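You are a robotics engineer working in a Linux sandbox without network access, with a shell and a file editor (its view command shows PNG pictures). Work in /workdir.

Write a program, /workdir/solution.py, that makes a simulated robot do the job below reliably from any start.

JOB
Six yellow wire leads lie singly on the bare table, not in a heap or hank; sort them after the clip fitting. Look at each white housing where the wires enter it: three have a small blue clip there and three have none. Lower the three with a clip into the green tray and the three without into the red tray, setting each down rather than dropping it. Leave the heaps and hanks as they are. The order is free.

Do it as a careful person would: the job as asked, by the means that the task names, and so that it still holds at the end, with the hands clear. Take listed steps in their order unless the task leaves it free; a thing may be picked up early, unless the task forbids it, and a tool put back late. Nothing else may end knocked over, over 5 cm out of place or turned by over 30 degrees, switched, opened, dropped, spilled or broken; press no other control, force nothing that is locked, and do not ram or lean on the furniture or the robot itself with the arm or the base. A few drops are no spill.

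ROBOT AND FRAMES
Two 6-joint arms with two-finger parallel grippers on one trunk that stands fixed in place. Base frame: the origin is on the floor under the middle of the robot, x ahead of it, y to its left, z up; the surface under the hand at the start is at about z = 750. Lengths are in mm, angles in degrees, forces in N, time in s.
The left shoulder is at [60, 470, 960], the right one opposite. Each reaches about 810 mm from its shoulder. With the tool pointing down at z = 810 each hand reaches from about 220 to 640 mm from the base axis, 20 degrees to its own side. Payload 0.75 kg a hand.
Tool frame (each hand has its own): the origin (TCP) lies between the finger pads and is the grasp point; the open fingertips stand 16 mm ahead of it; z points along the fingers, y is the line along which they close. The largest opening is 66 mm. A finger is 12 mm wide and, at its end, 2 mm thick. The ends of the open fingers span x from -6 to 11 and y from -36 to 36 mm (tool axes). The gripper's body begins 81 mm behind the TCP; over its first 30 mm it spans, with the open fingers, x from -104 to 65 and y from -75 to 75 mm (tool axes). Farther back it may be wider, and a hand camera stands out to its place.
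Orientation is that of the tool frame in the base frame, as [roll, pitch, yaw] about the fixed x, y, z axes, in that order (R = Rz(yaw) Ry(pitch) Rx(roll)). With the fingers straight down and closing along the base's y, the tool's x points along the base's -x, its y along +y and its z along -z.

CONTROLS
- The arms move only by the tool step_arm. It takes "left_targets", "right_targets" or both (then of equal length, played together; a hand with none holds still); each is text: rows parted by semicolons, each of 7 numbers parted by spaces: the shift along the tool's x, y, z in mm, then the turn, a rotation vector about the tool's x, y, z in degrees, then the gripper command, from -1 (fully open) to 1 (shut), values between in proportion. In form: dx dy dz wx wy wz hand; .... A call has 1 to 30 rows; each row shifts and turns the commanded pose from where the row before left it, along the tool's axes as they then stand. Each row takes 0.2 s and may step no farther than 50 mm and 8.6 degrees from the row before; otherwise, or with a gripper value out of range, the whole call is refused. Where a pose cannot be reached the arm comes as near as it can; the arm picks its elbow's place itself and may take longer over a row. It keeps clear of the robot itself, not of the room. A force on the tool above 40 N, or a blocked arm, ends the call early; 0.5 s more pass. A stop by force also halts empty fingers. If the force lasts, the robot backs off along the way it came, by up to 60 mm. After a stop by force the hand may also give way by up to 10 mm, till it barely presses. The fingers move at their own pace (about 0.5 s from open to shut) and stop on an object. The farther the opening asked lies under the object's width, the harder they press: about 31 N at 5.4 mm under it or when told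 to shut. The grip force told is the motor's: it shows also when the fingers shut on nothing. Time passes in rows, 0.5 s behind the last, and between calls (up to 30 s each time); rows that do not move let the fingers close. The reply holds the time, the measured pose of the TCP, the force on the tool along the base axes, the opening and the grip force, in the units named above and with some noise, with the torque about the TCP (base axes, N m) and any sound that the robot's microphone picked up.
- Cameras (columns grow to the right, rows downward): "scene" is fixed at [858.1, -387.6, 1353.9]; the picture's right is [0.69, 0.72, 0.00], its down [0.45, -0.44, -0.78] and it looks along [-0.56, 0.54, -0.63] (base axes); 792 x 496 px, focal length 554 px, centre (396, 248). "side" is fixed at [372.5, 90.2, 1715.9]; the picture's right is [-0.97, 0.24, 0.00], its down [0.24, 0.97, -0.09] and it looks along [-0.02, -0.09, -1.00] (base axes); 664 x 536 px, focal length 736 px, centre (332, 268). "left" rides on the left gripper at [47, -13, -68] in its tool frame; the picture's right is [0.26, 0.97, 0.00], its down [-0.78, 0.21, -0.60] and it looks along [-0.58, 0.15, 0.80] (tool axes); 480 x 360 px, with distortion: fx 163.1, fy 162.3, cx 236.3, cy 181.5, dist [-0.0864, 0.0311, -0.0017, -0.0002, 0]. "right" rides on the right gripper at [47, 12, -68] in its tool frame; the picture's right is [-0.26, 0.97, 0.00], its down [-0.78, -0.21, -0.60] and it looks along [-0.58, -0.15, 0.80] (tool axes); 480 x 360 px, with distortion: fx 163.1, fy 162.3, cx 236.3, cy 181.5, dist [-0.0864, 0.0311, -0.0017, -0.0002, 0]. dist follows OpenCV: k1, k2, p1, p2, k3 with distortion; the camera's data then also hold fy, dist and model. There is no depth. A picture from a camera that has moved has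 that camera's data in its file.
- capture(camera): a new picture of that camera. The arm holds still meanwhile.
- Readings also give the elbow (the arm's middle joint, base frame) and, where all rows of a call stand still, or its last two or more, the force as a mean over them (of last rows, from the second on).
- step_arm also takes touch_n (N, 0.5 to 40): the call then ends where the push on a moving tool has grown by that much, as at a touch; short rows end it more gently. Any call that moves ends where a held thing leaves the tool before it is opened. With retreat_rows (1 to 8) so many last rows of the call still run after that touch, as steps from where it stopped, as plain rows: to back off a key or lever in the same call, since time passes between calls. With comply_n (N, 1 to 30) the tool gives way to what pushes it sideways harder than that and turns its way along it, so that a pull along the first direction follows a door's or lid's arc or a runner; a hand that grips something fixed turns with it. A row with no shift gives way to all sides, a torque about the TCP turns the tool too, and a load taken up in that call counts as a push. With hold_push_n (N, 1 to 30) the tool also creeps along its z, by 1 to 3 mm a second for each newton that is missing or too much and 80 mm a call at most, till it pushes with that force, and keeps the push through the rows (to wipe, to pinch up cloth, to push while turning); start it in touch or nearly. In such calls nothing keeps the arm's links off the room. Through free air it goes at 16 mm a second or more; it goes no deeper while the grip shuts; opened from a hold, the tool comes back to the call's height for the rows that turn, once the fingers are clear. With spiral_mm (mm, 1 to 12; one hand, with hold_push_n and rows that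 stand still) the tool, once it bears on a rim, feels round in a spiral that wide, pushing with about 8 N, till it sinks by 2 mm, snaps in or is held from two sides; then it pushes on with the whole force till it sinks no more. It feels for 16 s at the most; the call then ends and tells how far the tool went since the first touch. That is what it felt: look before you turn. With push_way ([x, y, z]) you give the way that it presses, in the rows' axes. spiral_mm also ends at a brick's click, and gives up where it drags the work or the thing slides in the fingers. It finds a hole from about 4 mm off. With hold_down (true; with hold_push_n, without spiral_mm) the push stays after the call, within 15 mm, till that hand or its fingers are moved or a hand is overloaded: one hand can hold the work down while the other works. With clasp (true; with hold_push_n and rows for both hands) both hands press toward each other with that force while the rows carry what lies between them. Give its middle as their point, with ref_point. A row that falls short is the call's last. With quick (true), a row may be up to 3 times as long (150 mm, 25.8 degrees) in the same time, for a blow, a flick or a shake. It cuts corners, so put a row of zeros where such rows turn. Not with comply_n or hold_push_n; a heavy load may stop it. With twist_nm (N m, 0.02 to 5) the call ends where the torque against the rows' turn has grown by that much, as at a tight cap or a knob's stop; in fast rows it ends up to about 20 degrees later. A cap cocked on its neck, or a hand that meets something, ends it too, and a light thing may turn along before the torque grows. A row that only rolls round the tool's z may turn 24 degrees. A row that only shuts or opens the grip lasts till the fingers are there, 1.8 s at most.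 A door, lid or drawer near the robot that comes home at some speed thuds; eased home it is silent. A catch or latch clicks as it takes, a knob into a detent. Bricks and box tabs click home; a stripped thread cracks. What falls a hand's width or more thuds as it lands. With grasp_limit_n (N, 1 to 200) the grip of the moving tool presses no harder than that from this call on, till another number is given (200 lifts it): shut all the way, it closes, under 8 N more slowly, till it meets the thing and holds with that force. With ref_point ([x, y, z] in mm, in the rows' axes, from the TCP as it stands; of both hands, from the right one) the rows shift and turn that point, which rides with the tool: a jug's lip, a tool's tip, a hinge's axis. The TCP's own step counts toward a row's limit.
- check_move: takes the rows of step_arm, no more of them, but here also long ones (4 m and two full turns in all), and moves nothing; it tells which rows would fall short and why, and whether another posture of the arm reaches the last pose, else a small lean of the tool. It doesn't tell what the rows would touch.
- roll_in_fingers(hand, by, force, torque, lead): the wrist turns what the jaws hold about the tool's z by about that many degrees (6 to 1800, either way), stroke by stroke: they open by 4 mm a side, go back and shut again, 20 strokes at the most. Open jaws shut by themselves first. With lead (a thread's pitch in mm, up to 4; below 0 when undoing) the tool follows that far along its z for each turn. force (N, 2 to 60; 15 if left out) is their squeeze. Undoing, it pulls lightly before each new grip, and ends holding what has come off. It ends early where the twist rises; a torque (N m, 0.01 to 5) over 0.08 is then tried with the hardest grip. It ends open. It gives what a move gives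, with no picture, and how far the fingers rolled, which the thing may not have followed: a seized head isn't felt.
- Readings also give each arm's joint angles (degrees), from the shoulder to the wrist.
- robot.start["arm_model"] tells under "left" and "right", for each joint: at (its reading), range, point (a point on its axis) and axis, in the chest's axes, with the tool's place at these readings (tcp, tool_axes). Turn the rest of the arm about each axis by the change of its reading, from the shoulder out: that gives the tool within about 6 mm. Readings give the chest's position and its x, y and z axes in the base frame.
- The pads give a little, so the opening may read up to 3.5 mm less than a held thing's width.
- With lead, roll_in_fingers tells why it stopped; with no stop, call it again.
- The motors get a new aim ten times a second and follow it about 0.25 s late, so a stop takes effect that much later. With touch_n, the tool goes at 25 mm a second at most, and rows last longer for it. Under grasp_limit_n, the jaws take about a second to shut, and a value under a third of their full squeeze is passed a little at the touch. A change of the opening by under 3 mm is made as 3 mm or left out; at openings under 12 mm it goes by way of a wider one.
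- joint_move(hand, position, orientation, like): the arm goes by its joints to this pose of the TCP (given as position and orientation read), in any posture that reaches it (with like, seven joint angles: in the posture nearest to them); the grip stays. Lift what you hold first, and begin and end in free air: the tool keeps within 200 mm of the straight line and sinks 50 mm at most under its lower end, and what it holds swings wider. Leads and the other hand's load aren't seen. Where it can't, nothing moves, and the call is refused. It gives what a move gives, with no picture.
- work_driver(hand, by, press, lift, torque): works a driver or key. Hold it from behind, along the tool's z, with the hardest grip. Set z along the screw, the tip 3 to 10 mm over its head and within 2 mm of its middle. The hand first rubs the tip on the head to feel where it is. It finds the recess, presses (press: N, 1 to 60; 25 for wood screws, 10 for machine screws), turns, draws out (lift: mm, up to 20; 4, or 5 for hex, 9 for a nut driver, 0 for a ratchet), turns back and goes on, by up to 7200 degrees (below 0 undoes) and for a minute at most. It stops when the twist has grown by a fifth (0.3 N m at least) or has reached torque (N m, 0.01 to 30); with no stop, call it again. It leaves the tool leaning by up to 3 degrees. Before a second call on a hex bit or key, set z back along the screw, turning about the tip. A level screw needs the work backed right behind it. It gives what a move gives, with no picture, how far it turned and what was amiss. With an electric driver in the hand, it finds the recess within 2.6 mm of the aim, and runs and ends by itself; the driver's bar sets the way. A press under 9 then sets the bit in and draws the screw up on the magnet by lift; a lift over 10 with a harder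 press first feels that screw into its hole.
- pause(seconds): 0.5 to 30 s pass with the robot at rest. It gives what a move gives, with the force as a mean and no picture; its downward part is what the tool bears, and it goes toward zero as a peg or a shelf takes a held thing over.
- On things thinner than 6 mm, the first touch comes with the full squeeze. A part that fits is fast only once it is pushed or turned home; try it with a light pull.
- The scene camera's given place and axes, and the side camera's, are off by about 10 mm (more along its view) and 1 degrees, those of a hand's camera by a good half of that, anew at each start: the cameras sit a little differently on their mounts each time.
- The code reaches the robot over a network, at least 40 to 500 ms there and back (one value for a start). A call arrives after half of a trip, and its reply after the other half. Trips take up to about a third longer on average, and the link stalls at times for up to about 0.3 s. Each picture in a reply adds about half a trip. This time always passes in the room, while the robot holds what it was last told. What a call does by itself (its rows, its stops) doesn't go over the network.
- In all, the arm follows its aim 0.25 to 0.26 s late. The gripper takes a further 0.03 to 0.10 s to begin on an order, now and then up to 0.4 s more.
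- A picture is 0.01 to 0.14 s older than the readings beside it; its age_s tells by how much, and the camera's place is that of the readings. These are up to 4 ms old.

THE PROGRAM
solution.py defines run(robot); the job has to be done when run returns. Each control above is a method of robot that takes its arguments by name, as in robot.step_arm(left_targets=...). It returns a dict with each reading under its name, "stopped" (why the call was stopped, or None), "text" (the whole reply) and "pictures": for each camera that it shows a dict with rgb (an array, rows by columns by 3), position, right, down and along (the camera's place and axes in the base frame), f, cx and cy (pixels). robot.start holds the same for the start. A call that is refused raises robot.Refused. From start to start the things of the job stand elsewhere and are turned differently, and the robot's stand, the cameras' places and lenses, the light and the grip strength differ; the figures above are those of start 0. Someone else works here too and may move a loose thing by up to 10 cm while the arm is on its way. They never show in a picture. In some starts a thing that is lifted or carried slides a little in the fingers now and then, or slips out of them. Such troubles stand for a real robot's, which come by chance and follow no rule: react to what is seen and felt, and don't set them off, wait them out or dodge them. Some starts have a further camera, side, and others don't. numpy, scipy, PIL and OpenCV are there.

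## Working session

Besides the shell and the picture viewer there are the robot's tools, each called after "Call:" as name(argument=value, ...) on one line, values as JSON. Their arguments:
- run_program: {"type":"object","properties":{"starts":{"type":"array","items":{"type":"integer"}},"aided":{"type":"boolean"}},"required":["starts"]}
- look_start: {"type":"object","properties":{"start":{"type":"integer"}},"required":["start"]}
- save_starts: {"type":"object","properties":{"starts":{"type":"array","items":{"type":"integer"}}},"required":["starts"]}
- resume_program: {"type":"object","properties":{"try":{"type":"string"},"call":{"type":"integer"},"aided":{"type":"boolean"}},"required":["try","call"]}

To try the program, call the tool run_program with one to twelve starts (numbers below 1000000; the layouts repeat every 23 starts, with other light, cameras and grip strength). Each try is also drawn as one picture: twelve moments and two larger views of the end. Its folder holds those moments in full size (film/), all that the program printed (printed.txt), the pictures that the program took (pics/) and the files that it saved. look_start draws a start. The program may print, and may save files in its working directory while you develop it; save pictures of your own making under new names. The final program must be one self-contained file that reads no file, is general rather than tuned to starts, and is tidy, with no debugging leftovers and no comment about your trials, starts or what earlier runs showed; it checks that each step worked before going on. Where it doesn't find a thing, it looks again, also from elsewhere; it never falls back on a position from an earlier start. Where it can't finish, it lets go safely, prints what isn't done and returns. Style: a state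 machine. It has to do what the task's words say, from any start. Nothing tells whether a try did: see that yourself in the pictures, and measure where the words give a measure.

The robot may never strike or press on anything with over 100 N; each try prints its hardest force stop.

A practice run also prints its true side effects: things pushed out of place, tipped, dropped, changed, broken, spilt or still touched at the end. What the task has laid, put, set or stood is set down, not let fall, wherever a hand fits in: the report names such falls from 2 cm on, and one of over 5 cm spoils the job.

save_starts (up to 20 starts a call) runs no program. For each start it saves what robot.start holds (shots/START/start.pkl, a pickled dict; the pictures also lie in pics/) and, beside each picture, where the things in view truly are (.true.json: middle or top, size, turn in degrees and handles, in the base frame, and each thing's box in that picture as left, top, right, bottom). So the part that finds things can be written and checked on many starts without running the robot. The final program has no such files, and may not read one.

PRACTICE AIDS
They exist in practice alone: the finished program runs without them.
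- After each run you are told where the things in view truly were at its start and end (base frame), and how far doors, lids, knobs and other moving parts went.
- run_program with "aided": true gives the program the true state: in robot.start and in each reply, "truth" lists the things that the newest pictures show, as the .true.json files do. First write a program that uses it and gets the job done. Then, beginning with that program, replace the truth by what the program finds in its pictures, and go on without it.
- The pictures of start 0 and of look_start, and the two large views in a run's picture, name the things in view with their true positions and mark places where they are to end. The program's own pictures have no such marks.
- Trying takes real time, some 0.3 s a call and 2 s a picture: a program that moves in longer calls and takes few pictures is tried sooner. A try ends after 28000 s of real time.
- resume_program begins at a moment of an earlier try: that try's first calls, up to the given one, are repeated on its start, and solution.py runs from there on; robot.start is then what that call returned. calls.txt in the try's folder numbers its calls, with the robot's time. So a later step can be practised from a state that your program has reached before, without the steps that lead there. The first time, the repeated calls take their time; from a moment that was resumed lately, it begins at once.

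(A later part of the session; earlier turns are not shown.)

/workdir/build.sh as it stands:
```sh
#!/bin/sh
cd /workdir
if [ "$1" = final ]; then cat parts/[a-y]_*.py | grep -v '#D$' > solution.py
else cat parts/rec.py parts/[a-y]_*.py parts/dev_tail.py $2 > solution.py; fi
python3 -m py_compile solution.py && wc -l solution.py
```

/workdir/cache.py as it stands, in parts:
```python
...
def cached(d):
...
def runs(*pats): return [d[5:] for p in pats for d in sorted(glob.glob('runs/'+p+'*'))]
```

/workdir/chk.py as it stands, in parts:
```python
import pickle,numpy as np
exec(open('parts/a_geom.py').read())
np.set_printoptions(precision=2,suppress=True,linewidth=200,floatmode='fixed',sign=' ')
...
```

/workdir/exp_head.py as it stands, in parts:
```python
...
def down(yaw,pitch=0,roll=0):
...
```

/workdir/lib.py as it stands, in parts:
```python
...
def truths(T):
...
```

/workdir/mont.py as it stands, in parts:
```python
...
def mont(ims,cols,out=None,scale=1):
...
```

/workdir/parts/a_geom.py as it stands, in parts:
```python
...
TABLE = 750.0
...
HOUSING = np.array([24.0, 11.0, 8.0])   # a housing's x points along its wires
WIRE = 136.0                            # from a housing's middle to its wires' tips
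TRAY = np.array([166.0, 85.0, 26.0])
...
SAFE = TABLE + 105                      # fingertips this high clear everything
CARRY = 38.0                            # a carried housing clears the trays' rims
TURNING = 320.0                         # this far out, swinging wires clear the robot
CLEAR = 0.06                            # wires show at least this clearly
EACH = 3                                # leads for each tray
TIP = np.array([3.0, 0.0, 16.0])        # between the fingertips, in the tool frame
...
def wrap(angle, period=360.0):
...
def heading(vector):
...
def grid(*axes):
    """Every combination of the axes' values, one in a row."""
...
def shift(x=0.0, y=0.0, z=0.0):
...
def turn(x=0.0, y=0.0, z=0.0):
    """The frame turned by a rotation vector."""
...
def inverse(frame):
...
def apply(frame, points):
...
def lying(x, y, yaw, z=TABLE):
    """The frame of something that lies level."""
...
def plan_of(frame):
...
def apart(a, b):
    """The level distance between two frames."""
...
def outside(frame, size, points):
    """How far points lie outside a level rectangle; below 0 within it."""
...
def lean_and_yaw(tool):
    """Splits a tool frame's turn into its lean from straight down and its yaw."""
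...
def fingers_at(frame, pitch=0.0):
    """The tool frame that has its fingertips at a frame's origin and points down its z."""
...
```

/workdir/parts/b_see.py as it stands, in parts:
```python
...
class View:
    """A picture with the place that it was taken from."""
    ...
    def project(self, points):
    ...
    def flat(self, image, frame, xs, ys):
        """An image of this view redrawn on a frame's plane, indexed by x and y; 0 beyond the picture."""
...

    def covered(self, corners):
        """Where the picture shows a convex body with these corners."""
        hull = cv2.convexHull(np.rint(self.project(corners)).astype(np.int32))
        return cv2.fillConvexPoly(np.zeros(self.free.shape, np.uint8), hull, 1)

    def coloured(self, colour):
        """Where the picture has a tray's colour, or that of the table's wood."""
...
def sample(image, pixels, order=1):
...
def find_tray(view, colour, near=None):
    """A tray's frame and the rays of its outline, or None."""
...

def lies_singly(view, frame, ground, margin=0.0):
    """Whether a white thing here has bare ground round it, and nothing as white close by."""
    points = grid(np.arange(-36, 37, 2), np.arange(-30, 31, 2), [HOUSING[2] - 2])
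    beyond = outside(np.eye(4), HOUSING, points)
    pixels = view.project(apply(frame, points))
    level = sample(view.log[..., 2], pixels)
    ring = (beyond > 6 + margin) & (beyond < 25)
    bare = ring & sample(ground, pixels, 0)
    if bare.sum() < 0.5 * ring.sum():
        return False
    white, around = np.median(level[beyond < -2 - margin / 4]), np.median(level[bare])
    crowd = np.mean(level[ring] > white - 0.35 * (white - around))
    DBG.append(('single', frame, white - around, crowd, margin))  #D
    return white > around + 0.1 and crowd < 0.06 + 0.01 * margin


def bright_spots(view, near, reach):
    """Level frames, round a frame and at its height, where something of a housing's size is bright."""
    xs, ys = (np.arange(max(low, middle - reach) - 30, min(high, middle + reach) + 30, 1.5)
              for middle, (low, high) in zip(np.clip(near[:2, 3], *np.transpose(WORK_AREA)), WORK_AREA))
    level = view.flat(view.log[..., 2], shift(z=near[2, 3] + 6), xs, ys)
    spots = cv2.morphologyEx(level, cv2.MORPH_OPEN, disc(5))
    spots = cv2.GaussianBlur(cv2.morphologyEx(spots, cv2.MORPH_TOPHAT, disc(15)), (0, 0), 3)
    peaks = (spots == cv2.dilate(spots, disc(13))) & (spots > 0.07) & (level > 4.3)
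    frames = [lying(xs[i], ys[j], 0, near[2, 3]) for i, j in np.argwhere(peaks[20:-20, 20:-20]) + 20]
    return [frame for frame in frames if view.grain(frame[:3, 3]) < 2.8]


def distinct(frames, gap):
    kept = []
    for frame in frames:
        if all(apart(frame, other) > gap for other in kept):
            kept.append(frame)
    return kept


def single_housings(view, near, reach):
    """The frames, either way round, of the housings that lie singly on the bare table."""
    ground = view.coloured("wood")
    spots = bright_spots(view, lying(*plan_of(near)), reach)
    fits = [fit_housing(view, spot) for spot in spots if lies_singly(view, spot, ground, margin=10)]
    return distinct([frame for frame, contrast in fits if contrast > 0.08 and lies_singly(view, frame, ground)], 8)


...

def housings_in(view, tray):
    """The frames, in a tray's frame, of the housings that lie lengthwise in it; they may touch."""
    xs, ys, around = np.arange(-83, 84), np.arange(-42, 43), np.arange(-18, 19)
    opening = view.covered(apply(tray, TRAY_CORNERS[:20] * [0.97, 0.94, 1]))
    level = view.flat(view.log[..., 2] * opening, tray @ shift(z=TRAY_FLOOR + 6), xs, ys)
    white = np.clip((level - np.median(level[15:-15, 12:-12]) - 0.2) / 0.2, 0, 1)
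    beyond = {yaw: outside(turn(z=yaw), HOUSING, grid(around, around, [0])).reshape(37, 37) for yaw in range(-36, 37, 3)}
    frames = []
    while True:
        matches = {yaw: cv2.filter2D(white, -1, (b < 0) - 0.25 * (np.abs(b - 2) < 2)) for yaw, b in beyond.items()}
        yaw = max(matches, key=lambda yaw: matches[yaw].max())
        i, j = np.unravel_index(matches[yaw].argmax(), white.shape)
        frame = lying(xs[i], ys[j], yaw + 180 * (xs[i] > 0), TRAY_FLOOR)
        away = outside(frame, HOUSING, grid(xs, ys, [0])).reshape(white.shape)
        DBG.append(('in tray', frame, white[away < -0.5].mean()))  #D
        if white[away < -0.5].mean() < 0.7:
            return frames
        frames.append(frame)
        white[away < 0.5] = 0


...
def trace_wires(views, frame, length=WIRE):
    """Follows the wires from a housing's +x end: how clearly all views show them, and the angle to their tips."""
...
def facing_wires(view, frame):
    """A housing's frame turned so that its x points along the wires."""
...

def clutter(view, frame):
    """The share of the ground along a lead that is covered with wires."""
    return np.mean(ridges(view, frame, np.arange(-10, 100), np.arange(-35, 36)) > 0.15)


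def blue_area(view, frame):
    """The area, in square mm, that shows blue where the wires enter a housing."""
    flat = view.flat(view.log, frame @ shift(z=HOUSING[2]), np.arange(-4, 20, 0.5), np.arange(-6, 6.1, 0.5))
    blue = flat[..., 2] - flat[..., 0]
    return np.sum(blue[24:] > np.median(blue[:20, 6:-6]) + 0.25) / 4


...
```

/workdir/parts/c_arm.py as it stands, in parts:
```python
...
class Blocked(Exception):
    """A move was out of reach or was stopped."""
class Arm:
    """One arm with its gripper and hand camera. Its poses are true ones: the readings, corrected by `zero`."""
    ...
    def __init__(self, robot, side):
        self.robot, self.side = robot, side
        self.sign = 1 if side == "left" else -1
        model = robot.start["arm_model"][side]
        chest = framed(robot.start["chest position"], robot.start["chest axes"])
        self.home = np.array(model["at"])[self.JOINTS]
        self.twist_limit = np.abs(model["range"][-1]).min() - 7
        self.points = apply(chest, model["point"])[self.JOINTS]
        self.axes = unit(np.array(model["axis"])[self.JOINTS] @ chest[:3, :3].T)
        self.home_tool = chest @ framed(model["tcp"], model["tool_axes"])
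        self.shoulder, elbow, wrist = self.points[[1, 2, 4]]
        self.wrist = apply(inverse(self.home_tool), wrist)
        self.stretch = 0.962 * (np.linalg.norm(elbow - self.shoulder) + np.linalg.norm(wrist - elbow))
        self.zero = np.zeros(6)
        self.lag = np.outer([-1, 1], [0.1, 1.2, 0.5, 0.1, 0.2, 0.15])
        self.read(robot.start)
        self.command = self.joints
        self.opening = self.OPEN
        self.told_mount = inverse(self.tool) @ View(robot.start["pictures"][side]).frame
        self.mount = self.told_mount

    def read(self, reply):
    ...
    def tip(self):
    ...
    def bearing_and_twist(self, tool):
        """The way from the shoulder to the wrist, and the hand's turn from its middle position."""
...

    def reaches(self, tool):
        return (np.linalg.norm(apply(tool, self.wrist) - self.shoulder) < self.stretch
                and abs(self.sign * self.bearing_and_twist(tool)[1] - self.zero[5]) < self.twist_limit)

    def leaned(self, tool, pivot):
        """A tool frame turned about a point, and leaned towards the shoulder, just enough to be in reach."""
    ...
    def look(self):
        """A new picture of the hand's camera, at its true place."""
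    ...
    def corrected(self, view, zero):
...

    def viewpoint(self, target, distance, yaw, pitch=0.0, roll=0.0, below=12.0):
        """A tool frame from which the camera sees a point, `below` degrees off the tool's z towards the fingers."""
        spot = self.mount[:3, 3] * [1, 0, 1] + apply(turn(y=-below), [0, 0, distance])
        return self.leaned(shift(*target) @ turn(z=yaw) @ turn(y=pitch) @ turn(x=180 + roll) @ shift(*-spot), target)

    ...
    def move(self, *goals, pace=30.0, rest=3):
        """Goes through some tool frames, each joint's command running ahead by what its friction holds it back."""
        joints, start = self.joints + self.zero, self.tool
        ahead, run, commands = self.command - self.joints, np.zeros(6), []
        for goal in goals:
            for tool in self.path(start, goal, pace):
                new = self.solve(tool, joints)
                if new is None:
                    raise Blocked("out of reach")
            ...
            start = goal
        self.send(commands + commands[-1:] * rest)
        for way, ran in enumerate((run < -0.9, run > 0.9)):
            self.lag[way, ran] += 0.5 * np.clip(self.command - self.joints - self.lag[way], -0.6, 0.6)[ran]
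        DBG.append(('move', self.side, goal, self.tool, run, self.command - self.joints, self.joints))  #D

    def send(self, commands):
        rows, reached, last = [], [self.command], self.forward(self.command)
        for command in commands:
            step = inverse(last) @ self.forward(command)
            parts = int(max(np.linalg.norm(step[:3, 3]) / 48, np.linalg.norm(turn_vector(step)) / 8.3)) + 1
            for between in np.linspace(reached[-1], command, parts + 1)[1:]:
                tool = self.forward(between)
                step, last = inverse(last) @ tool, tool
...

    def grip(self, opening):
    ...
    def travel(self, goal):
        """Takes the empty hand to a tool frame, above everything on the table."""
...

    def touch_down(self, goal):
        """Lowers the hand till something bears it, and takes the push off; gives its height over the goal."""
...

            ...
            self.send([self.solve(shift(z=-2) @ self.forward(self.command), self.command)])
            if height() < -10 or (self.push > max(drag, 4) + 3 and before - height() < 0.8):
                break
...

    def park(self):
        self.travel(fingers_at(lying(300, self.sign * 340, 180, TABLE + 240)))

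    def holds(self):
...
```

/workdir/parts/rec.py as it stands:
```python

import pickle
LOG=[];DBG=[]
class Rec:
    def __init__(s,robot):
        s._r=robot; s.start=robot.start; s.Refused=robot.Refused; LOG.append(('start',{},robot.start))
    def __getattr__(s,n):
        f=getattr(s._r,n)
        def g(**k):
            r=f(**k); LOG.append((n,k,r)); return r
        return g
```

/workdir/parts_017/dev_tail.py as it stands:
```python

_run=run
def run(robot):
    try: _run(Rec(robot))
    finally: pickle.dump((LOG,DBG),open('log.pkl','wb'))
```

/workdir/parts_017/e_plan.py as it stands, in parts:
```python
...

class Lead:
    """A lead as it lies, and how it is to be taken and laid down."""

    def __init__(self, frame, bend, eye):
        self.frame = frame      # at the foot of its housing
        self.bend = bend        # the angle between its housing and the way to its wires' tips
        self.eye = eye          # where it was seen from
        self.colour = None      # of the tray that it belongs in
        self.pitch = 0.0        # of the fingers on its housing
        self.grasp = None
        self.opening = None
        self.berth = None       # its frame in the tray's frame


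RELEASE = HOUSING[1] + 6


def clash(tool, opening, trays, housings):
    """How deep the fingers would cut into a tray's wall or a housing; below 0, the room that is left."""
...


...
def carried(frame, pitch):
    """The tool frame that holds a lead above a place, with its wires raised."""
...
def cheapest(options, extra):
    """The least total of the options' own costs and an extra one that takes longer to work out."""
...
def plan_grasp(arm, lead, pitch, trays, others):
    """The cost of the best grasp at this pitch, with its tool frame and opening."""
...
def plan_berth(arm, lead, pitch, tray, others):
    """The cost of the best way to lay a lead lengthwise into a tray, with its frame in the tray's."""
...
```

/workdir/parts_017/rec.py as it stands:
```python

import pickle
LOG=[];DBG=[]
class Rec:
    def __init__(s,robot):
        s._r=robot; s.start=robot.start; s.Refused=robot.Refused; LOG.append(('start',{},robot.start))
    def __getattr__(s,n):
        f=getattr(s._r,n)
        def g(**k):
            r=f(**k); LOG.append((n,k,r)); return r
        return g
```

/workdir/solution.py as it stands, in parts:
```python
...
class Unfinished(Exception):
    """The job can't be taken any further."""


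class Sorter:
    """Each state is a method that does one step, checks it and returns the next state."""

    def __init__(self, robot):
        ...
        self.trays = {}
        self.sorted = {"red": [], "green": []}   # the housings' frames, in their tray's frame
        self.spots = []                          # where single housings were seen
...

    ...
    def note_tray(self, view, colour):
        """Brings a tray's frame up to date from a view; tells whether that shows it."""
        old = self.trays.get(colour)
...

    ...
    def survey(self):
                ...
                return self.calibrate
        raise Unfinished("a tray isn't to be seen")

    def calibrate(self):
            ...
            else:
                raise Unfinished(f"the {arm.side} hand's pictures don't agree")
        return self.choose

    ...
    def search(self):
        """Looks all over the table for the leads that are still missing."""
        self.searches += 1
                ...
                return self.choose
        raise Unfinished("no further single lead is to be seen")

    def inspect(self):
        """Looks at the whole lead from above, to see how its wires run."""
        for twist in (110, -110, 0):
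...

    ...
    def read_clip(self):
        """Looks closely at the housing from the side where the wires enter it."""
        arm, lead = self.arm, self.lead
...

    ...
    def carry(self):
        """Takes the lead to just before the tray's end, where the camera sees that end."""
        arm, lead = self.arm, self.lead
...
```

View /workdir/v/m.png

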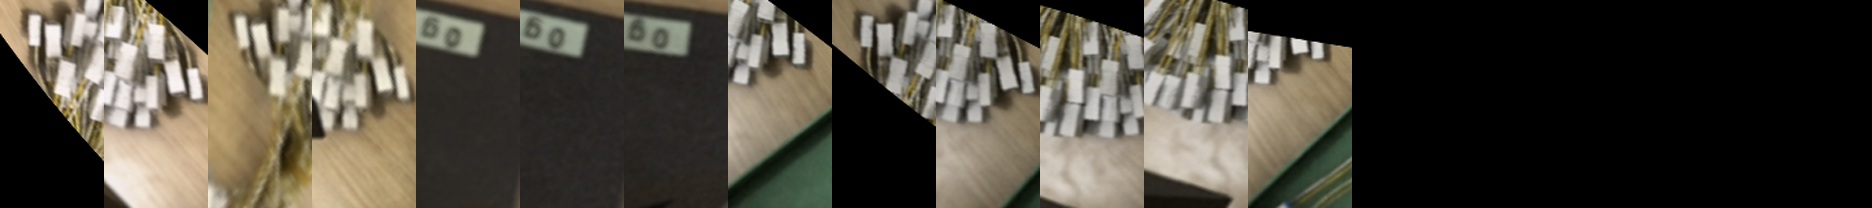

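```bash
cd /workdir && python3 - <<'E'
p='parts/b_see.py'; s=open(p).read()
a=s.index("def single_housings"); b=s.index("def housings_in")
s=s[:a]+'''def fitted_housings(view, spots, least):
    """The frames, either way round, of plain housings that show at bright spots with at least this contrast."""
    frames = []
    for frame, contrast in sorted((fit_housing(view, spot) for spot in spots), key=lambda fit: -fit[1]):
        top = view.flat(view.log[..., 2], frame @ shift(z=6), np.arange(-8, 9, 2), [-2, 0, 2])
        if contrast > least and np.ptp(top) < 0.9 * contrast and all(apart(frame, other) > 9 for other in frames):
            frames.append(frame)
    return frames


def single_housings(view, near, reach):
    """The frames, either way round, of the housings that lie singly on the bare table."""
    ground = view.coloured("wood")
    spots = [spot for spot in bright_spots(view, lying(*plan_of(near)), reach) if lies_singly(view, spot, ground, 10)]
    return [frame for frame in fitted_housings(view, spots, 0.08) if lies_singly(view, frame, ground)]


def loose_housings(view, near, reach, trays):
    """The frames of the leads that lie in a tray, on its rim or singly on any other ground."""
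    ground = view.free & ~view.coloured("red") & ~view.coloured("green")
    frames = fitted_housings(view, bright_spots(view, lying(*plan_of(near), TABLE + 10), reach), 0.13)
    frames = [facing_wires(view, frame) for frame in frames
              if lies_singly(view, frame, ground, 5) or any(outside(tray, TRAY, frame[:3, 3]) < 8 for tray in trays)]
    return [frame for frame in frames if trace_wires([view], frame, 70)[0] > CLEAR]


'''+s[b:]
a=s.index("def distinct"); b=s.index("def fitted_housings"); s=s[:a]+s[b:]
a=s.index("def clutter"); b=s.index("def blue_area")
s=s[:a]+'''def propped(views, frame, eye):
    """From two views, the frame of a lead that may lie on top of something, and how clearly its housing shows.

    It was seen at this frame from `eye`, so it lies somewhere on that line of sight.
    """
    sight = (eye - frame[:3, 3]) / (eye[2] - frame[2, 3])
    places = [shift(*sight * (TABLE + height - frame[2, 3])) @ frame for height in (0, 20, 40)]
    fits = [max((fit_housing(view, place, 5, 12) for place in places), key=lambda fit: fit[1]) for view in views]
    top = [0, 0, HOUSING[2]]
    pixels = [view.project(apply(seen, top)) for view, (seen, _) in zip(views, fits)]
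    foot = least_squares(lambda p: np.ravel([view.project(p + top) for view in views]) - np.ravel(pixels), frame[:3, 3]).x
    level = lying(*foot[:2], heading(sum(seen[:3, 0] for seen, _ in fits)), max(foot[2], TABLE))
    frames = [level @ turn(y=np.degrees((level[2, 3] - TABLE - tips) / WIRE)) for tips in range(0, 71, 5)]
    return max(frames, key=lambda tilted: trace_wires(views, tilted)[0]), min(contrast for _, contrast in fits)


'''+s[b:]
open(p,'w').write(s)

p='parts/c_arm.py'; s=open(p).read()
s=s.replace("self.lag = np.outer([-1, 1], [0.1, 1.2, 0.5, 0.1, 0.2, 0.15])","self.lag = np.array([[-0.1, -1.8, -0.5, -0.1, -0.2, -0.15], [0.1, 0.7, 0.4, 0.1, 0.2, 0.15]])")
a=s.index("        for way, ran in enumerate"); b=s.index("    def send")
s=s[:a]+'''        DBG.append(('move', self.side, goal, self.tool, run, self.command - self.joints, self.joints))  #D
        if np.linalg.norm(self.tip - apply(goals[-1], TIP)) > 30:
            raise Blocked("the hand fell short")
        for way, ran in enumerate((run < -0.9, run > 0.9)):
            surprise = np.clip(self.command - self.joints - self.lag[way], -0.6, 0.6) * ran
            self.lag += 0.35 * surprise
            self.lag[way] += 0.15 * surprise

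'''+s[b:]
s=s.replace('''    def park(self):''','''    def rise(self, height):
        raised = shift(z=height) @ self.tool
        self.move(self.leaned(raised, apply(raised, TIP)), pace=12)

    def park(self):''')
open(p,'w').write(s)

p='parts/e_plan.py'; s=open(p).read()
a=s.index("class Lead"); b=s.index("def clash")
s=s[:a]+'''class Lead:
    """A lead as it lies, and how it is to be taken and laid down."""

    def __init__(self, frame):
        self.frame = frame      # at the foot of its housing
        self.bend = 0.0         # the angle between its housing and the way to its wires' tips
        self.eye = None         # where it was seen from after a mishap
        self.colour = None      # of the tray that it belongs in
        self.pitch = 0.0        # of the fingers on its housing
        self.grasp = None
        self.opening = None
        self.felt = 0.0         # how much higher than expected the fingers met the table
        self.berth = None       # its frame in the tray's frame


'''+s[b:]
s+='''

def lies_within(berth, bend):
    """Whether a lead, given in a tray's frame, is inside the rim from its housing to its wires' tips."""
    ends = np.array([berth[:3, 3], apply(berth @ turn(z=bend), [WIRE, 0, 0])])
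    return bool(np.all(np.abs(ends[:, :2]) < TRAY[:2] / 2 - [[13, 6], [-2, 2]]))


def unexplained(frames, known, gap):
    """The frames that are left when each known one has claimed the nearest."""
    left, claimed = dict(enumerate(frames)), set()
    pairs = sorted((apart(a, b), i, k) for i, a in left.items() for k, b in enumerate(known))
    for distance, i, k in pairs:
        if distance < gap and i in left and k not in claimed:
            del left[i]
            claimed.add(k)
    return list(left.values())
'''
open(p,'w').write(s)
p='parts/a_geom.py'; s=open(p).read()
s=s.replace("CLEAR = 0.06 ","RELEASE = 17.0                          # the opening that lets a housing go\nCLEAR = 0.06 ")
s=s.replace("CARRY = 38.0","CARRY = 39.0")
open(p,'w').write(s)
E
cat > parts/f_job.py <<'E'


# ----------------------------------------------------------- state machine

class Unfinished(Exception):
    """The job can't be taken any further."""


class Sorter:
    """Each state is a method that does one step, checks it and returns the next state."""

    def __init__(self, robot):
        self.robot = robot
        self.arms = [Arm(robot, side) for side in ("left", "right")]
        self.uncalibrated = list(self.arms)
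        self.arm = None                          # the one that works; the other waits aside
        self.outlooks = [name for name in robot.start["pictures"] if name not in ("left", "right")]
        self.outlooks += itertools.product((0, 110, -110), self.arms)
        self.unsearched = self.outlooks * 2
        self.trays = {}
        self.sorted = {"red": [], "green": []}   # the housings' frames, in their tray's frame
        self.spots = []                          # where single housings were seen
        self.passed = []                         # what proved to be no lead for this job
        self.lead = None
        self.troubles = 0

    def run(self, state):
        while state:
            DBG.append(('state', state.__name__, len(LOG)))  #D
            try:
                state = state()
            except (Blocked, self.robot.Refused) as error:
                self.trouble(f"a move ended early ({error})")
                state = self.back_off

    def trouble(self, what):
        self.troubles += 1
        if self.troubles > 30:
            raise Unfinished(what)
        print("Trying again:", what)

    def use(self, arm):
        if self.arm not in (None, arm):
            self.arm.park()
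        self.arm = arm

    def nearest_arm(self, frame):
        return min(self.arms, key=lambda arm: np.linalg.norm(arm.shoulder - frame[:3, 3]))

    def yaw_for(self, point, twist):
        """The hand's yaw over a point, with its wrist turned from the middle by a twist."""
        return heading(point - self.arm.shoulder) + 180 + self.arm.sign * twist

    def across(self, frame, twist):
        """The hand's yaw, near a twist, at which a lead lies across the picture whichever way it points."""
        wanted = self.yaw_for(frame[:3, 3], twist)
        return wanted + np.clip(wrap(plan_of(frame)[2] + 90 - wanted, 180), -45, 45)

    def look_at(self, point, distance, yaw):
        self.arm.travel(self.arm.viewpoint(point, distance, yaw))
        self.arm.grip(Arm.OPEN)
        return self.arm.look()

    def overview(self, outlook):
        """A picture of the table from a fixed camera, or from high up with a hand's."""
        if isinstance(outlook, str):
            self.use(None)
            return View(self.robot.capture(camera=outlook)["pictures"][outlook])
        twist, arm = outlook
        self.use(arm)
        point = np.array([420, arm.sign * 130, TABLE])
        return self.look_at(point, 340, self.yaw_for(point, twist))

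    def note_tray(self, view, colour):
        """Brings a tray's frame up to date from a view; tells whether that shows it."""
        old = self.trays.get(colour)
        found = find_tray(view, colour, old)
        if found is not None:
            flipped = old is not None and found[0][:3, 0] @ old[:3, 0] < 0
            self.trays[colour] = found[0] @ turn(z=180 * flipped)
        return found is not None

    def note_trays(self, view):
        return [colour for colour in self.sorted if self.note_tray(view, colour)]

    def note_spots(self, frames):
        frames = unexplained(frames, self.passed, 25)
        self.spots = frames + unexplained(self.spots, frames, 30)

    def in_tray(self, colour):
        return [self.trays[colour] @ berth for berth in self.sorted[colour]]

    def others(self):
        return self.spots + self.in_tray("red") + self.in_tray("green")

    def place(self):
        """Where the lead in hand is to lie."""
        return shift(z=self.lead.felt) @ self.trays[self.lead.colour] @ self.lead.berth

    def let_go(self):
        self.arm.grip(RELEASE)
        self.arm.move(self.arm.tool @ shift(z=-CARRY), pace=8, rest=0)

    # ---- states: finding things

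    def survey(self):
        """Finds both trays."""
        for arm in self.arms:
            arm.park()
        self.arm, seen = None, set()
        for outlook in self.outlooks:
            seen.update(self.note_trays(self.overview(outlook)))
            if len(seen) == len(self.sorted):
                return self.calibrate
        raise Unfinished("a tray isn't to be seen")

    def calibrate(self):
        """A hand looks at the tray on its side, and the table before it, from places far apart."""
        if not self.uncalibrated:
            return self.choose
        arm = self.uncalibrated[0]
        self.use(arm)
        colour = min(self.trays, key=lambda c: np.linalg.norm(self.trays[c][:3, 3] - arm.shoulder))
        middle = self.trays[colour][:3, 3] - [70, 0, 0]
        views = []
        for twist, distance, aside in ((0, 320, -90), (0, 280, 90), (-75, 300, 0), (30, 230, 0), (85, 300, 70), (85, 300, -70)):
            yaw = self.yaw_for(middle, twist + 10 * (self.troubles % 5))
            views.append(self.look_at(middle + apply(turn(z=yaw), [0, aside, 0]), distance, yaw))
        agreed = calibrate(arm, views, self.trays)
        for view in (arm.corrected(view, arm.zero) for view in views):
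            self.note_tray(view, colour)
            if agreed:
                self.note_spots([f for f in single_housings(view, view.frame, 280) if self.nearest_arm(f) is arm])
        if agreed:
            self.uncalibrated.remove(arm)
        else:
            self.trouble(f"the {arm.side} hand's pictures don't agree")
        return self.calibrate

    def choose(self):
        self.lead = None
        if all(len(berths) >= EACH for berths in self.sorted.values()):
            return self.count
        if not self.spots:
            return self.search
        self.spots.sort(key=lambda spot: spot[0, 3] + 160 * (self.nearest_arm(spot) is not self.arm))
        self.use(self.nearest_arm(self.spots[0]))
        self.lead = Lead(self.spots.pop(0))
        return self.inspect

    def search(self):
        """Looks all over the table for the leads that are still missing."""
        if not self.unsearched:
            raise Unfinished("no further single lead is to be seen")
        self.passed = []
        self.note_spots(single_housings(self.overview(self.unsearched.pop(0)), lying(400, 0, 0), 400))
        return self.choose

    def inspect(self):
        """Looks at the whole lead from above, to see how its wires run."""
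        lead = self.lead
        for twist in (110, -110, 0):
            view = self.look_at(lead.frame[:3, 3], 240, self.across(lead.frame, twist))
            self.note_trays(view)
            seen = sorted(single_housings(view, lead.frame, 140), key=lambda frame: apart(frame, lead.frame))
            here = bool(seen) and apart(seen[0], lead.frame) < 40
            self.note_spots(seen[here:])
            if here:
                lead.frame = facing_wires(view, seen[0])
                clearness, lead.bend = trace_wires([view], lead.frame)
                DBG.append(('lead', lead.frame, clearness, lead.bend))  #D
                if clearness > CLEAR:
                    self.spots = unexplained(self.spots, [lead.frame], 15)
                    return self.read_clip
        self.passed.append(lead.frame)
        return self.choose

    def read_clip(self):
        """Looks closely at the housing from the side where the wires enter it."""
        arm, lead = self.arm, self.lead
        arm.grip(40)
        for back, aside in ((15, 0), (45, 0), (20, 40), (20, -40)):
            above = lead.frame @ shift(-back, aside, 45)
            arm.travel(arm.leaned(fingers_at(above), above[:3, 3]))
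            view = arm.look()
            frame, contrast = fit_housing(view, fit_housing(view, lead.frame, 8, 10)[0], 2, 5)
            blue = blue_area(view, frame)
            DBG.append(('close', frame, contrast, blue, trace_wires([view], frame, 55)[0], plan_of(inverse(lead.frame) @ frame)))  #D
            if contrast > 0.1 and not 3 < blue < 9 and trace_wires([view], frame, 55)[0] > CLEAR:
                lead.bend -= plan_of(inverse(lead.frame) @ frame)[2]
                lead.frame, lead.colour = frame, "green" if blue >= 9 else lead.colour or "red"
                return self.plan
        self.trouble("a close look didn't show the housing")
        return self.inspect if lead.eye is None else self.recover

    # ---- states: moving a lead

    def plan(self):
        """Chooses the grasp together with the place in the tray."""
        arm, lead = self.arm, self.lead

        def judge(pitch):
            taking, grasp = plan_grasp(arm, lead, pitch, self.trays.values(), self.others())
            if grasp is None:
                return np.inf, None
            laying, berth = plan_berth(arm, lead, pitch, self.trays[lead.colour], self.in_tray(lead.colour))
            return taking + min(laying, 1000), (pitch, *grasp, berth)

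        cost, plan = cheapest([(pitch ** 2 / 20, pitch) for pitch in range(-40, 41, 10)], judge)
        if plan is None or len(self.sorted[lead.colour]) >= EACH:
            self.passed.append(lead.frame)
            return self.choose
        lead.pitch, lead.grasp, lead.opening, lead.berth = plan
        DBG.append(('plan', cost, lead.pitch, lead.opening, lean_and_yaw(lead.grasp)[0], lead.berth, lead.berth is not None and lead.berth[2, :2], lead.bend))  #D
        return self.grasp

    def grasp(self):
        arm, lead = self.arm, self.lead
        height = lead.frame[2, 3] - TABLE
        arm.grip(lead.opening)
        arm.move(shift(z=CARRY) @ lead.grasp, pace=15, rest=0)
        felt = arm.touch_down(lead.grasp, depth=10 if height < 12 else 0)
        DBG.append(('touch', arm.tip - apply(lead.grasp, TIP)))  #D
        if felt < 13:
            arm.grip(0)
        if not arm.holds():
            self.trouble("the fingers missed the housing")
            arm.grip(lead.opening)
            return self.inspect if lead.eye is None else self.recover
        if lead.eye is None:
            lead.felt = felt
        arm.move(shift(z=felt + 7) @ lead.grasp, pace=5, rest=0)
        lifted = carried(lying(*plan_of(lead.frame), TABLE + lead.felt + max(height - 25, 2)), lead.pitch)
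        arm.move(arm.leaned(lifted, apply(lifted, TIP)), pace=10, rest=1)
        if not arm.holds():
            raise Blocked("the lead slipped out")
        return self.hand_over if lead.berth is None else self.carry

    def carry(self):
        """Takes the lead to just before the tray's end, where the camera sees that end."""
        arm = self.arm
        before = carried(self.place() @ shift(x=-36), self.lead.pitch)
        before[2, 3] += self.place()[2, 3] + CARRY - apply(before, TIP)[2]
        clear = shift(x=max(0, TURNING - arm.tip[0])) @ arm.tool
        arm.move(*(arm.leaned(tool, apply(tool, TIP)) for tool in (clear, before)), pace=20)
        if not arm.holds():
            raise Blocked("the lead slipped out")
        return self.line_up

    def line_up(self):
        """Checks that the tray stands where it did."""
        arm, lead = self.arm, self.lead
        expected = self.place()
        for rise in (50, 80, 90, None):
            if self.note_tray(arm.look(), lead.colour):
                break
            if rise is None:
                self.trouble(f"the {lead.colour} tray isn't where it was")
                return self.put_back
            arm.rise(rise)
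        DBG.append(('line up', plan_of(inverse(expected) @ self.place())))  #D
        if apart(expected, self.place()) < 15 and arm.reaches(fingers_at(self.place(), lead.pitch), slack=12):
            return self.set_down
        self.trouble(f"the {lead.colour} tray isn't quite where it was")
        _, lead.berth = plan_berth(arm, lead, lead.pitch, self.trays[lead.colour], self.in_tray(lead.colour))
        return self.put_back if lead.berth is None else self.carry

    def set_down(self):
        arm, lead, place = self.arm, self.lead, self.place()
        arm.move(carried(place @ shift(x=6), lead.pitch), pace=8, rest=1)
        arm.move(fingers_at(shift(z=17) @ place @ shift(x=4) @ turn(y=-3), lead.pitch), pace=8, rest=0)
        felt = arm.touch_down(fingers_at(place, lead.pitch))
        DBG.append(('touch', arm.tip - place[:3, 3]))  #D
        if felt > 13:
            self.trouble("the lead met the tray's rim")
            lead.berth = shift(*lead.berth[:2, 3] * [-0.04, -0.3]) @ lead.berth
            arm.rise(CARRY - felt)
            return self.carry
        if not arm.holds():
            raise Blocked("the lead slipped out")
        self.let_go()
        return self.verify

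    def verify(self):
        """Checks from above that the tray has one lead more, and all of it."""
        lead = self.lead
        lead.frame, known = self.place(), self.sorted[lead.colour]
        middle = apply(lead.frame, [45, 0, 0])
        for yaw in (plan_of(lead.frame)[2], self.across(lead.frame, 0)):
            view = self.look_at(middle, 260, yaw)
            if self.note_tray(view, lead.colour):
                tray = self.trays[lead.colour]
                seen = sorted(housings_in(view, tray), key=lambda berth: apart(berth, lead.berth))
                DBG.append(('seen', seen, seen and trace_wires([view], tray @ seen[0])))  #D
                if len(seen) > len(known) and lies_within(seen[0], trace_wires([view], tray @ seen[0])[1]):
                    self.sorted[lead.colour] = seen[:len(known) + 1]
                    return self.choose
        self.trouble("the lead doesn't lie well in its tray")
        return self.recover

    def lay_on_table(self, frame):
        arm, lead = self.arm, self.lead
        place = shift(z=lead.felt) @ frame
        arm.move(arm.leaned(carried(place, lead.pitch), apply(place, [0, 0, CARRY])), pace=20)
        arm.touch_down(arm.leaned(fingers_at(place, lead.pitch), place[:3, 3]))
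        self.let_go()
        lead.frame = frame

    def free_place(self, wanted):
        """The place on the table, near a frame, that is best for laying the lead down."""
        def cost(frame):
            along = apply(frame, grid(np.arange(-15, WIRE, 15), [0], [0]))
            room = [outside(tray, TRAY, along).min() for tray in self.trays.values()]
            room += [apart(frame, spot) - 25 for spot in self.spots]
            return apart(frame, wanted) + max(20 - min(room), 0) ** 2

        return min((lying(x, y, plan_of(wanted)[2]) for x, y in grid(range(230, 460, 15), range(-210, 211, 15))), key=cost)

    def hand_over(self):
        """Lays the lead between the arms, for the one that reaches its tray."""
        lead, taker = self.lead, self.nearest_arm(self.trays[self.lead.colour])
        self.lay_on_table(self.free_place(lying(320, taker.sign * 20, plan_of(lead.frame)[2])))
        if taker is self.arm:
            raise Unfinished(f"the {lead.colour} tray is out of reach")
        self.use(taker)
        return self.recover

    # ---- states: after a mishap

    def put_back(self):
        self.lay_on_table(self.free_place(self.lead.frame))
        self.spots.append(self.lead.frame)
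        self.lead = None
        return self.survey

    def back_off(self):
        """Gets clear after a move that ended early."""
        arm, lead = self.arm, self.lead
        if lead is None:
            return self.survey
        arm.read(self.robot.pause(seconds=1))
        if arm.holds():
            arm.rise(max(TABLE + lead.felt + CARRY - arm.tip[2], 8))
            return self.hand_over if lead.berth is None else self.carry
        if arm.opening <= RELEASE:
            lead.frame = lying(*arm.tip[:2], lean_and_yaw(arm.tool)[1])
            arm.grip(RELEASE + 3)
        return self.inspect if lead.colour is None else self.recover

    def recover(self):
        """Looks for the lead round the place where the hand last had it."""
        lead = self.lead
        for twist, distance in ((0, 240), (110, 260), (-110, 260), (55, 300)):
            view = self.look_at(lead.frame[:3, 3], distance, self.across(lead.frame, twist))
            self.note_trays(view)
            seen = unexplained(loose_housings(view, lead.frame, distance - 130, self.trays.values()), self.others(), 25)
            DBG.append(('loose', seen))  #D
            if seen:
                lead.frame, lead.eye = min(seen, key=lambda frame: apart(frame, lead.frame)), view.frame[:3, 3]
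                return self.gauge
        return self.choose

    def gauge(self):
        """Looks at the lead from either side, to see how high its housing and its wires lie."""
        lead = self.lead
        yaw = self.across(lead.frame, min((-45, 45), key=lambda t: abs(wrap(self.across(lead.frame, t) - plan_of(lead.frame)[2] - 90, 180))))
        middle = apply(lead.frame, [40, 0, 0])
        views = [self.look_at(middle + apply(turn(z=yaw), [ahead, 0, 0]), 230, yaw) for ahead in (-60, 40)]
        lead.frame, contrast = propped(views, lead.frame, lead.eye)
        clearness, lead.bend = trace_wires(views, lead.frame)
        self.note_trays(views[-1])
        DBG.append(('gauge', lead.frame, lead.frame[2, 0] * WIRE, contrast, clearness, lead.bend))  #D
        if contrast < 0.1 or clearness < CLEAR / 2:
            self.trouble("two views didn't agree on the lead")
            return self.recover
        berth = inverse(self.trays[lead.colour]) @ lead.frame
        if lies_within(berth, lead.bend) and berth[2, 3] < TRAY[2] - HOUSING[2]:
            self.sorted[lead.colour].append(berth)
            return self.choose
        return self.read_clip

    # ---- states: ending

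    def count(self):
        """Counts the leads in both trays once more, and takes the hands away."""
        for colour in sorted(self.trays, key=lambda c: self.nearest_arm(self.trays[c]) is not self.arm):
            self.use(self.nearest_arm(self.trays[colour]))
            most = []
            for twist in (0, 110, -110):
                tray = self.trays[colour]
                view = self.look_at(tray[:3, 3], 250, self.across(tray, twist))
                if self.note_tray(view, colour):
                    most = max(most, housings_in(view, self.trays[colour]), key=len)
                if len(most) >= EACH:
                    break
            self.sorted[colour] = most
        self.use(None)
        return None if all(len(berths) >= EACH for berths in self.sorted.values()) else self.choose

    def give_up(self):
        """Sets down what a hand still holds, and takes the hands away."""
        with contextlib.suppress(Blocked, self.robot.Refused):
            if self.lead and self.arm.holds():
                self.lay_on_table(self.free_place(self.lead.frame))
        for arm in self.arms:
            with contextlib.suppress(Blocked, self.robot.Refused):
                arm.grip(max(arm.opening, RELEASE))
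                arm.park()


def run(robot):
    sorter = Sorter(robot)
    try:
        sorter.run(sorter.survey)
        print("Done: three leads with a clip lie in the green tray, three without in the red one.")
    except Unfinished as reason:
        sorter.give_up()
        missing = [f"{EACH - len(berths)} in the {colour} tray" for colour, berths in sorter.sorted.items()]
        print(f"Not done, since {reason}. Leads still missing:", " and ".join(missing))
E
python3 - <<'E'
p='/workdir/parts/c_arm.py'; s=open(p).read()
s=s.replace('''    def reaches(self, tool):
        return (np.linalg.norm(apply(tool, self.wrist) - self.shoulder) < self.stretch
                and abs(self.sign * self.bearing_and_twist(tool)[1] - self.zero[5]) < self.twist_limit)''','''    def reaches(self, tool, slack=0.0):
        return (np.linalg.norm(apply(tool, self.wrist) - self.shoulder) < self.stretch + slack
                and abs(self.sign * self.bearing_and_twist(tool)[1] - self.zero[5]) < self.twist_limit + slack / 3)''')
s=s.replace("def viewpoint(self, target, distance, yaw, pitch=0.0, roll=0.0, below=12.0):","def viewpoint(self, target, distance, yaw):")
s=s.replace('''"""A tool frame from which the camera sees a point, `below` degrees off the tool's z towards the fingers."""''','''"""A tool frame from which the camera sees a point in the middle of what the fingers leave free."""''')
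s=s.replace("apply(turn(y=-below), [0, 0, distance])","apply(turn(y=-12), [0, 0, distance])").replace("@ turn(y=pitch) @ turn(x=180 + roll) @ shift(*-spot)","@ turn(x=180) @ shift(*-spot)")
s=s.replace("def touch_down(self, goal):","def touch_down(self, goal, depth=10):").replace("if height() < -10 or","if height() < -depth or")
open(p,'w').write(s)
p='/workdir/parts/a_geom.py'; s=open(p).read()
s="import contextlib\n"+s
open(p,'w').write(s)
E
sed -i "s/self.trouble(f\"a move ended early ({error})\")/self.trouble(str(error))/" parts/f_job.py; ./build.sh
cat > t13.py <<'E'
from cache import *
tp=fp=miss=0;st=0;sm=0;sf=0; W=[]
for d in runs(*sys.argv[1:]):
    for v in cached(d):
        if v.state not in('verify','inspect'): continue
        H,Y=truths(v.truth); Y=[r[0] for r in (find_tray(v,c,Y[c]) or (Y[c],) for c in Y)]
        near=lying(*(v.frame[:3,3]+v.frame[:3,2]*80)[:2],0)
        F=loose_housings(v,near,170,Y); S=single_housings(v,near,170)
        for f in F:
            if min([apart(f,h) for h in H if abs(wrap(plan_of(f)[2]-plan_of(h)[2]))<15]+[99])<28: tp+=1
            else: fp+=1; print('FP',d,v.i,plan_of(f),min(apart(f,h) for h in H))
        sf+=sum(min(apart(f,h) for h in H)>28 for f in S)
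        for h in H:
            if apart(h,near)<75:
                if min([apart(f,h) for f in F]+[99])>28: miss+=1; print('miss',d,v.i,plan_of(h))
                if min(outside(y,TRAY,h[:3,3]) for y in Y)>10:
                    st+=1
                    if min([apart(f,h) for f in S]+[99])>28: sm+=1; print('single miss',d,v.i,plan_of(h))
print(tp,fp,miss,st,sm,sf)
E
python3 t13.py 016 017
```

```text
1243 solution.py
FP 017_start25 36 [ 558.02  279.35   32.80] 140.42344555950143
FP 017_start30 36 [ 650.39  301.46   53.67] 148.47025869128873
FP 017_start33 28 [ 603.62  224.27   61.13] 111.45562381999515
FP 017_start33 36 [ 607.46  269.36 -135.27] 140.65162360814338
275 4 0 91 0 1
```

```bash
cd /workdir && cat > t14.py <<'E'
from cache import *
ims=[]
for d,i,p in (('017_start25',36,(558.02,279.35,32.8)),('017_start30',36,(650.39,301.46,53.67)),('017_start33',28,(603.62,224.27,61.13)),('017_start33',36,(607.46,269.36,-135.27))):
    v=list(cached(d))[i]; f=lying(*p,TABLE+10); DBG.clear()
    lies_singly(v,f,v.free&~v.coloured('red')&~v.coloured('green'),5); print(DBG[-1][2:],fit_housing(v,f,1,2)[1],trace_wires([v],f,70),trace_wires([v],f))
    ims.append(v.flat(v.rgb,f@shift(z=6),np.arange(-50,130),np.arange(-60,60)).astype(np.uint8)[...,::-1].copy())
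mont(ims,4,'v/m.png',1.5)
E
python3 t14.py
```

```text
(np.float32(0.33376074), np.float64(0.09006211180124224), 5) 0.3622012 (np.float32(0.16117774), 0.8425242607404145) (np.float32(0.17750247), -15.610988533679656)
(np.float32(0.6910558), np.float64(0.08074534161490683), 5) 0.39346558 (np.float32(0.12722635), 20.18580300946485) (np.float32(0.16636121), -0.8425242607404145)
(np.float32(0.6271076), np.float64(0.0), 5) 0.37274578 (np.float32(0.085904464), -16.389540334034784) (np.float32(0.08997088), -14.826479970355665)
(np.float32(0.6557994), np.float64(0.07453416149068323), 5) 0.2746652 (np.float32(0.17958973), -5.042451069170913) (np.float32(0.10200864), 0.8425242607404145)
```

View /workdir/v/m.png

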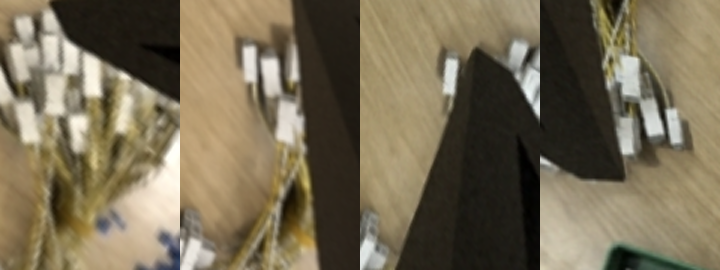

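```bash
cd /workdir && python3 - <<'E'
p='parts/b_see.py'; s=open(p).read()
a=s.index("def lies_singly"); b=s.index("def bright_spots")
s=s[:a]+'''def lies_singly(view, frame, ground, margin=0.0, limit=0.06):
    """Whether a white thing here has bare ground round it, and hardly anything as white close by."""
    points = grid(np.arange(-36, 37, 2), np.arange(-30, 31, 2), [HOUSING[2] - 2])
    beyond = outside(np.eye(4), HOUSING, points)
    pixels = view.project(apply(frame, points))
    level = sample(view.log[..., 2], pixels)
    ring = (beyond > 6 + margin) & (beyond < 25)
    bare = ring & sample(ground, pixels, 0)
    if bare.sum() < 0.5 * ring.sum() or view.shows(pixels[ring]).mean() < 0.95:
        return False
    white, around = np.median(level[beyond < -2 - margin / 4]), np.percentile(level[bare], 45)
    crowd = np.mean(level[ring] > white - 0.35 * (white - around))
    return white > around + 0.1 and crowd < limit


'''+s[b:]
s=s.replace("lies_singly(view, spot, ground, 10)","lies_singly(view, spot, ground, 10, 0.16)").replace("lies_singly(view, frame, ground, 5)","lies_singly(view, frame, ground, limit=0.1)")
s=s.replace('''    def covered(self, corners):''','''    def shows(self, pixels):
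        """Which pixels lie in the picture and clear of the fingers."""
        return sample(np.pad(self.free, 1), pixels + 1, 0)

    def covered(self, corners):''')
open(p,'w').write(s)
E
python3 t13.py 016 017
cat > test_slip.py <<'E'

import random
_send=Arm.send; _drops=[0]
def _state(): return [e[1] for e in DBG if e[0]=='state'][-1]
def send(self,commands):
    if self.holds() and _state()=='carry' and _drops[0]<6 and random.random()<0.55:
        _drops[0]+=1
        k=random.randrange(len(commands)//3,len(commands)); _send(self,commands[:k+1]); self.grip(22); self.grip(0); raise Blocked('test drop')
    _send(self,commands)
Arm.send=send
E
./build.sh dev test_slip.py
```

```text
271 0 0 91 0 0
1256 solution.py
```

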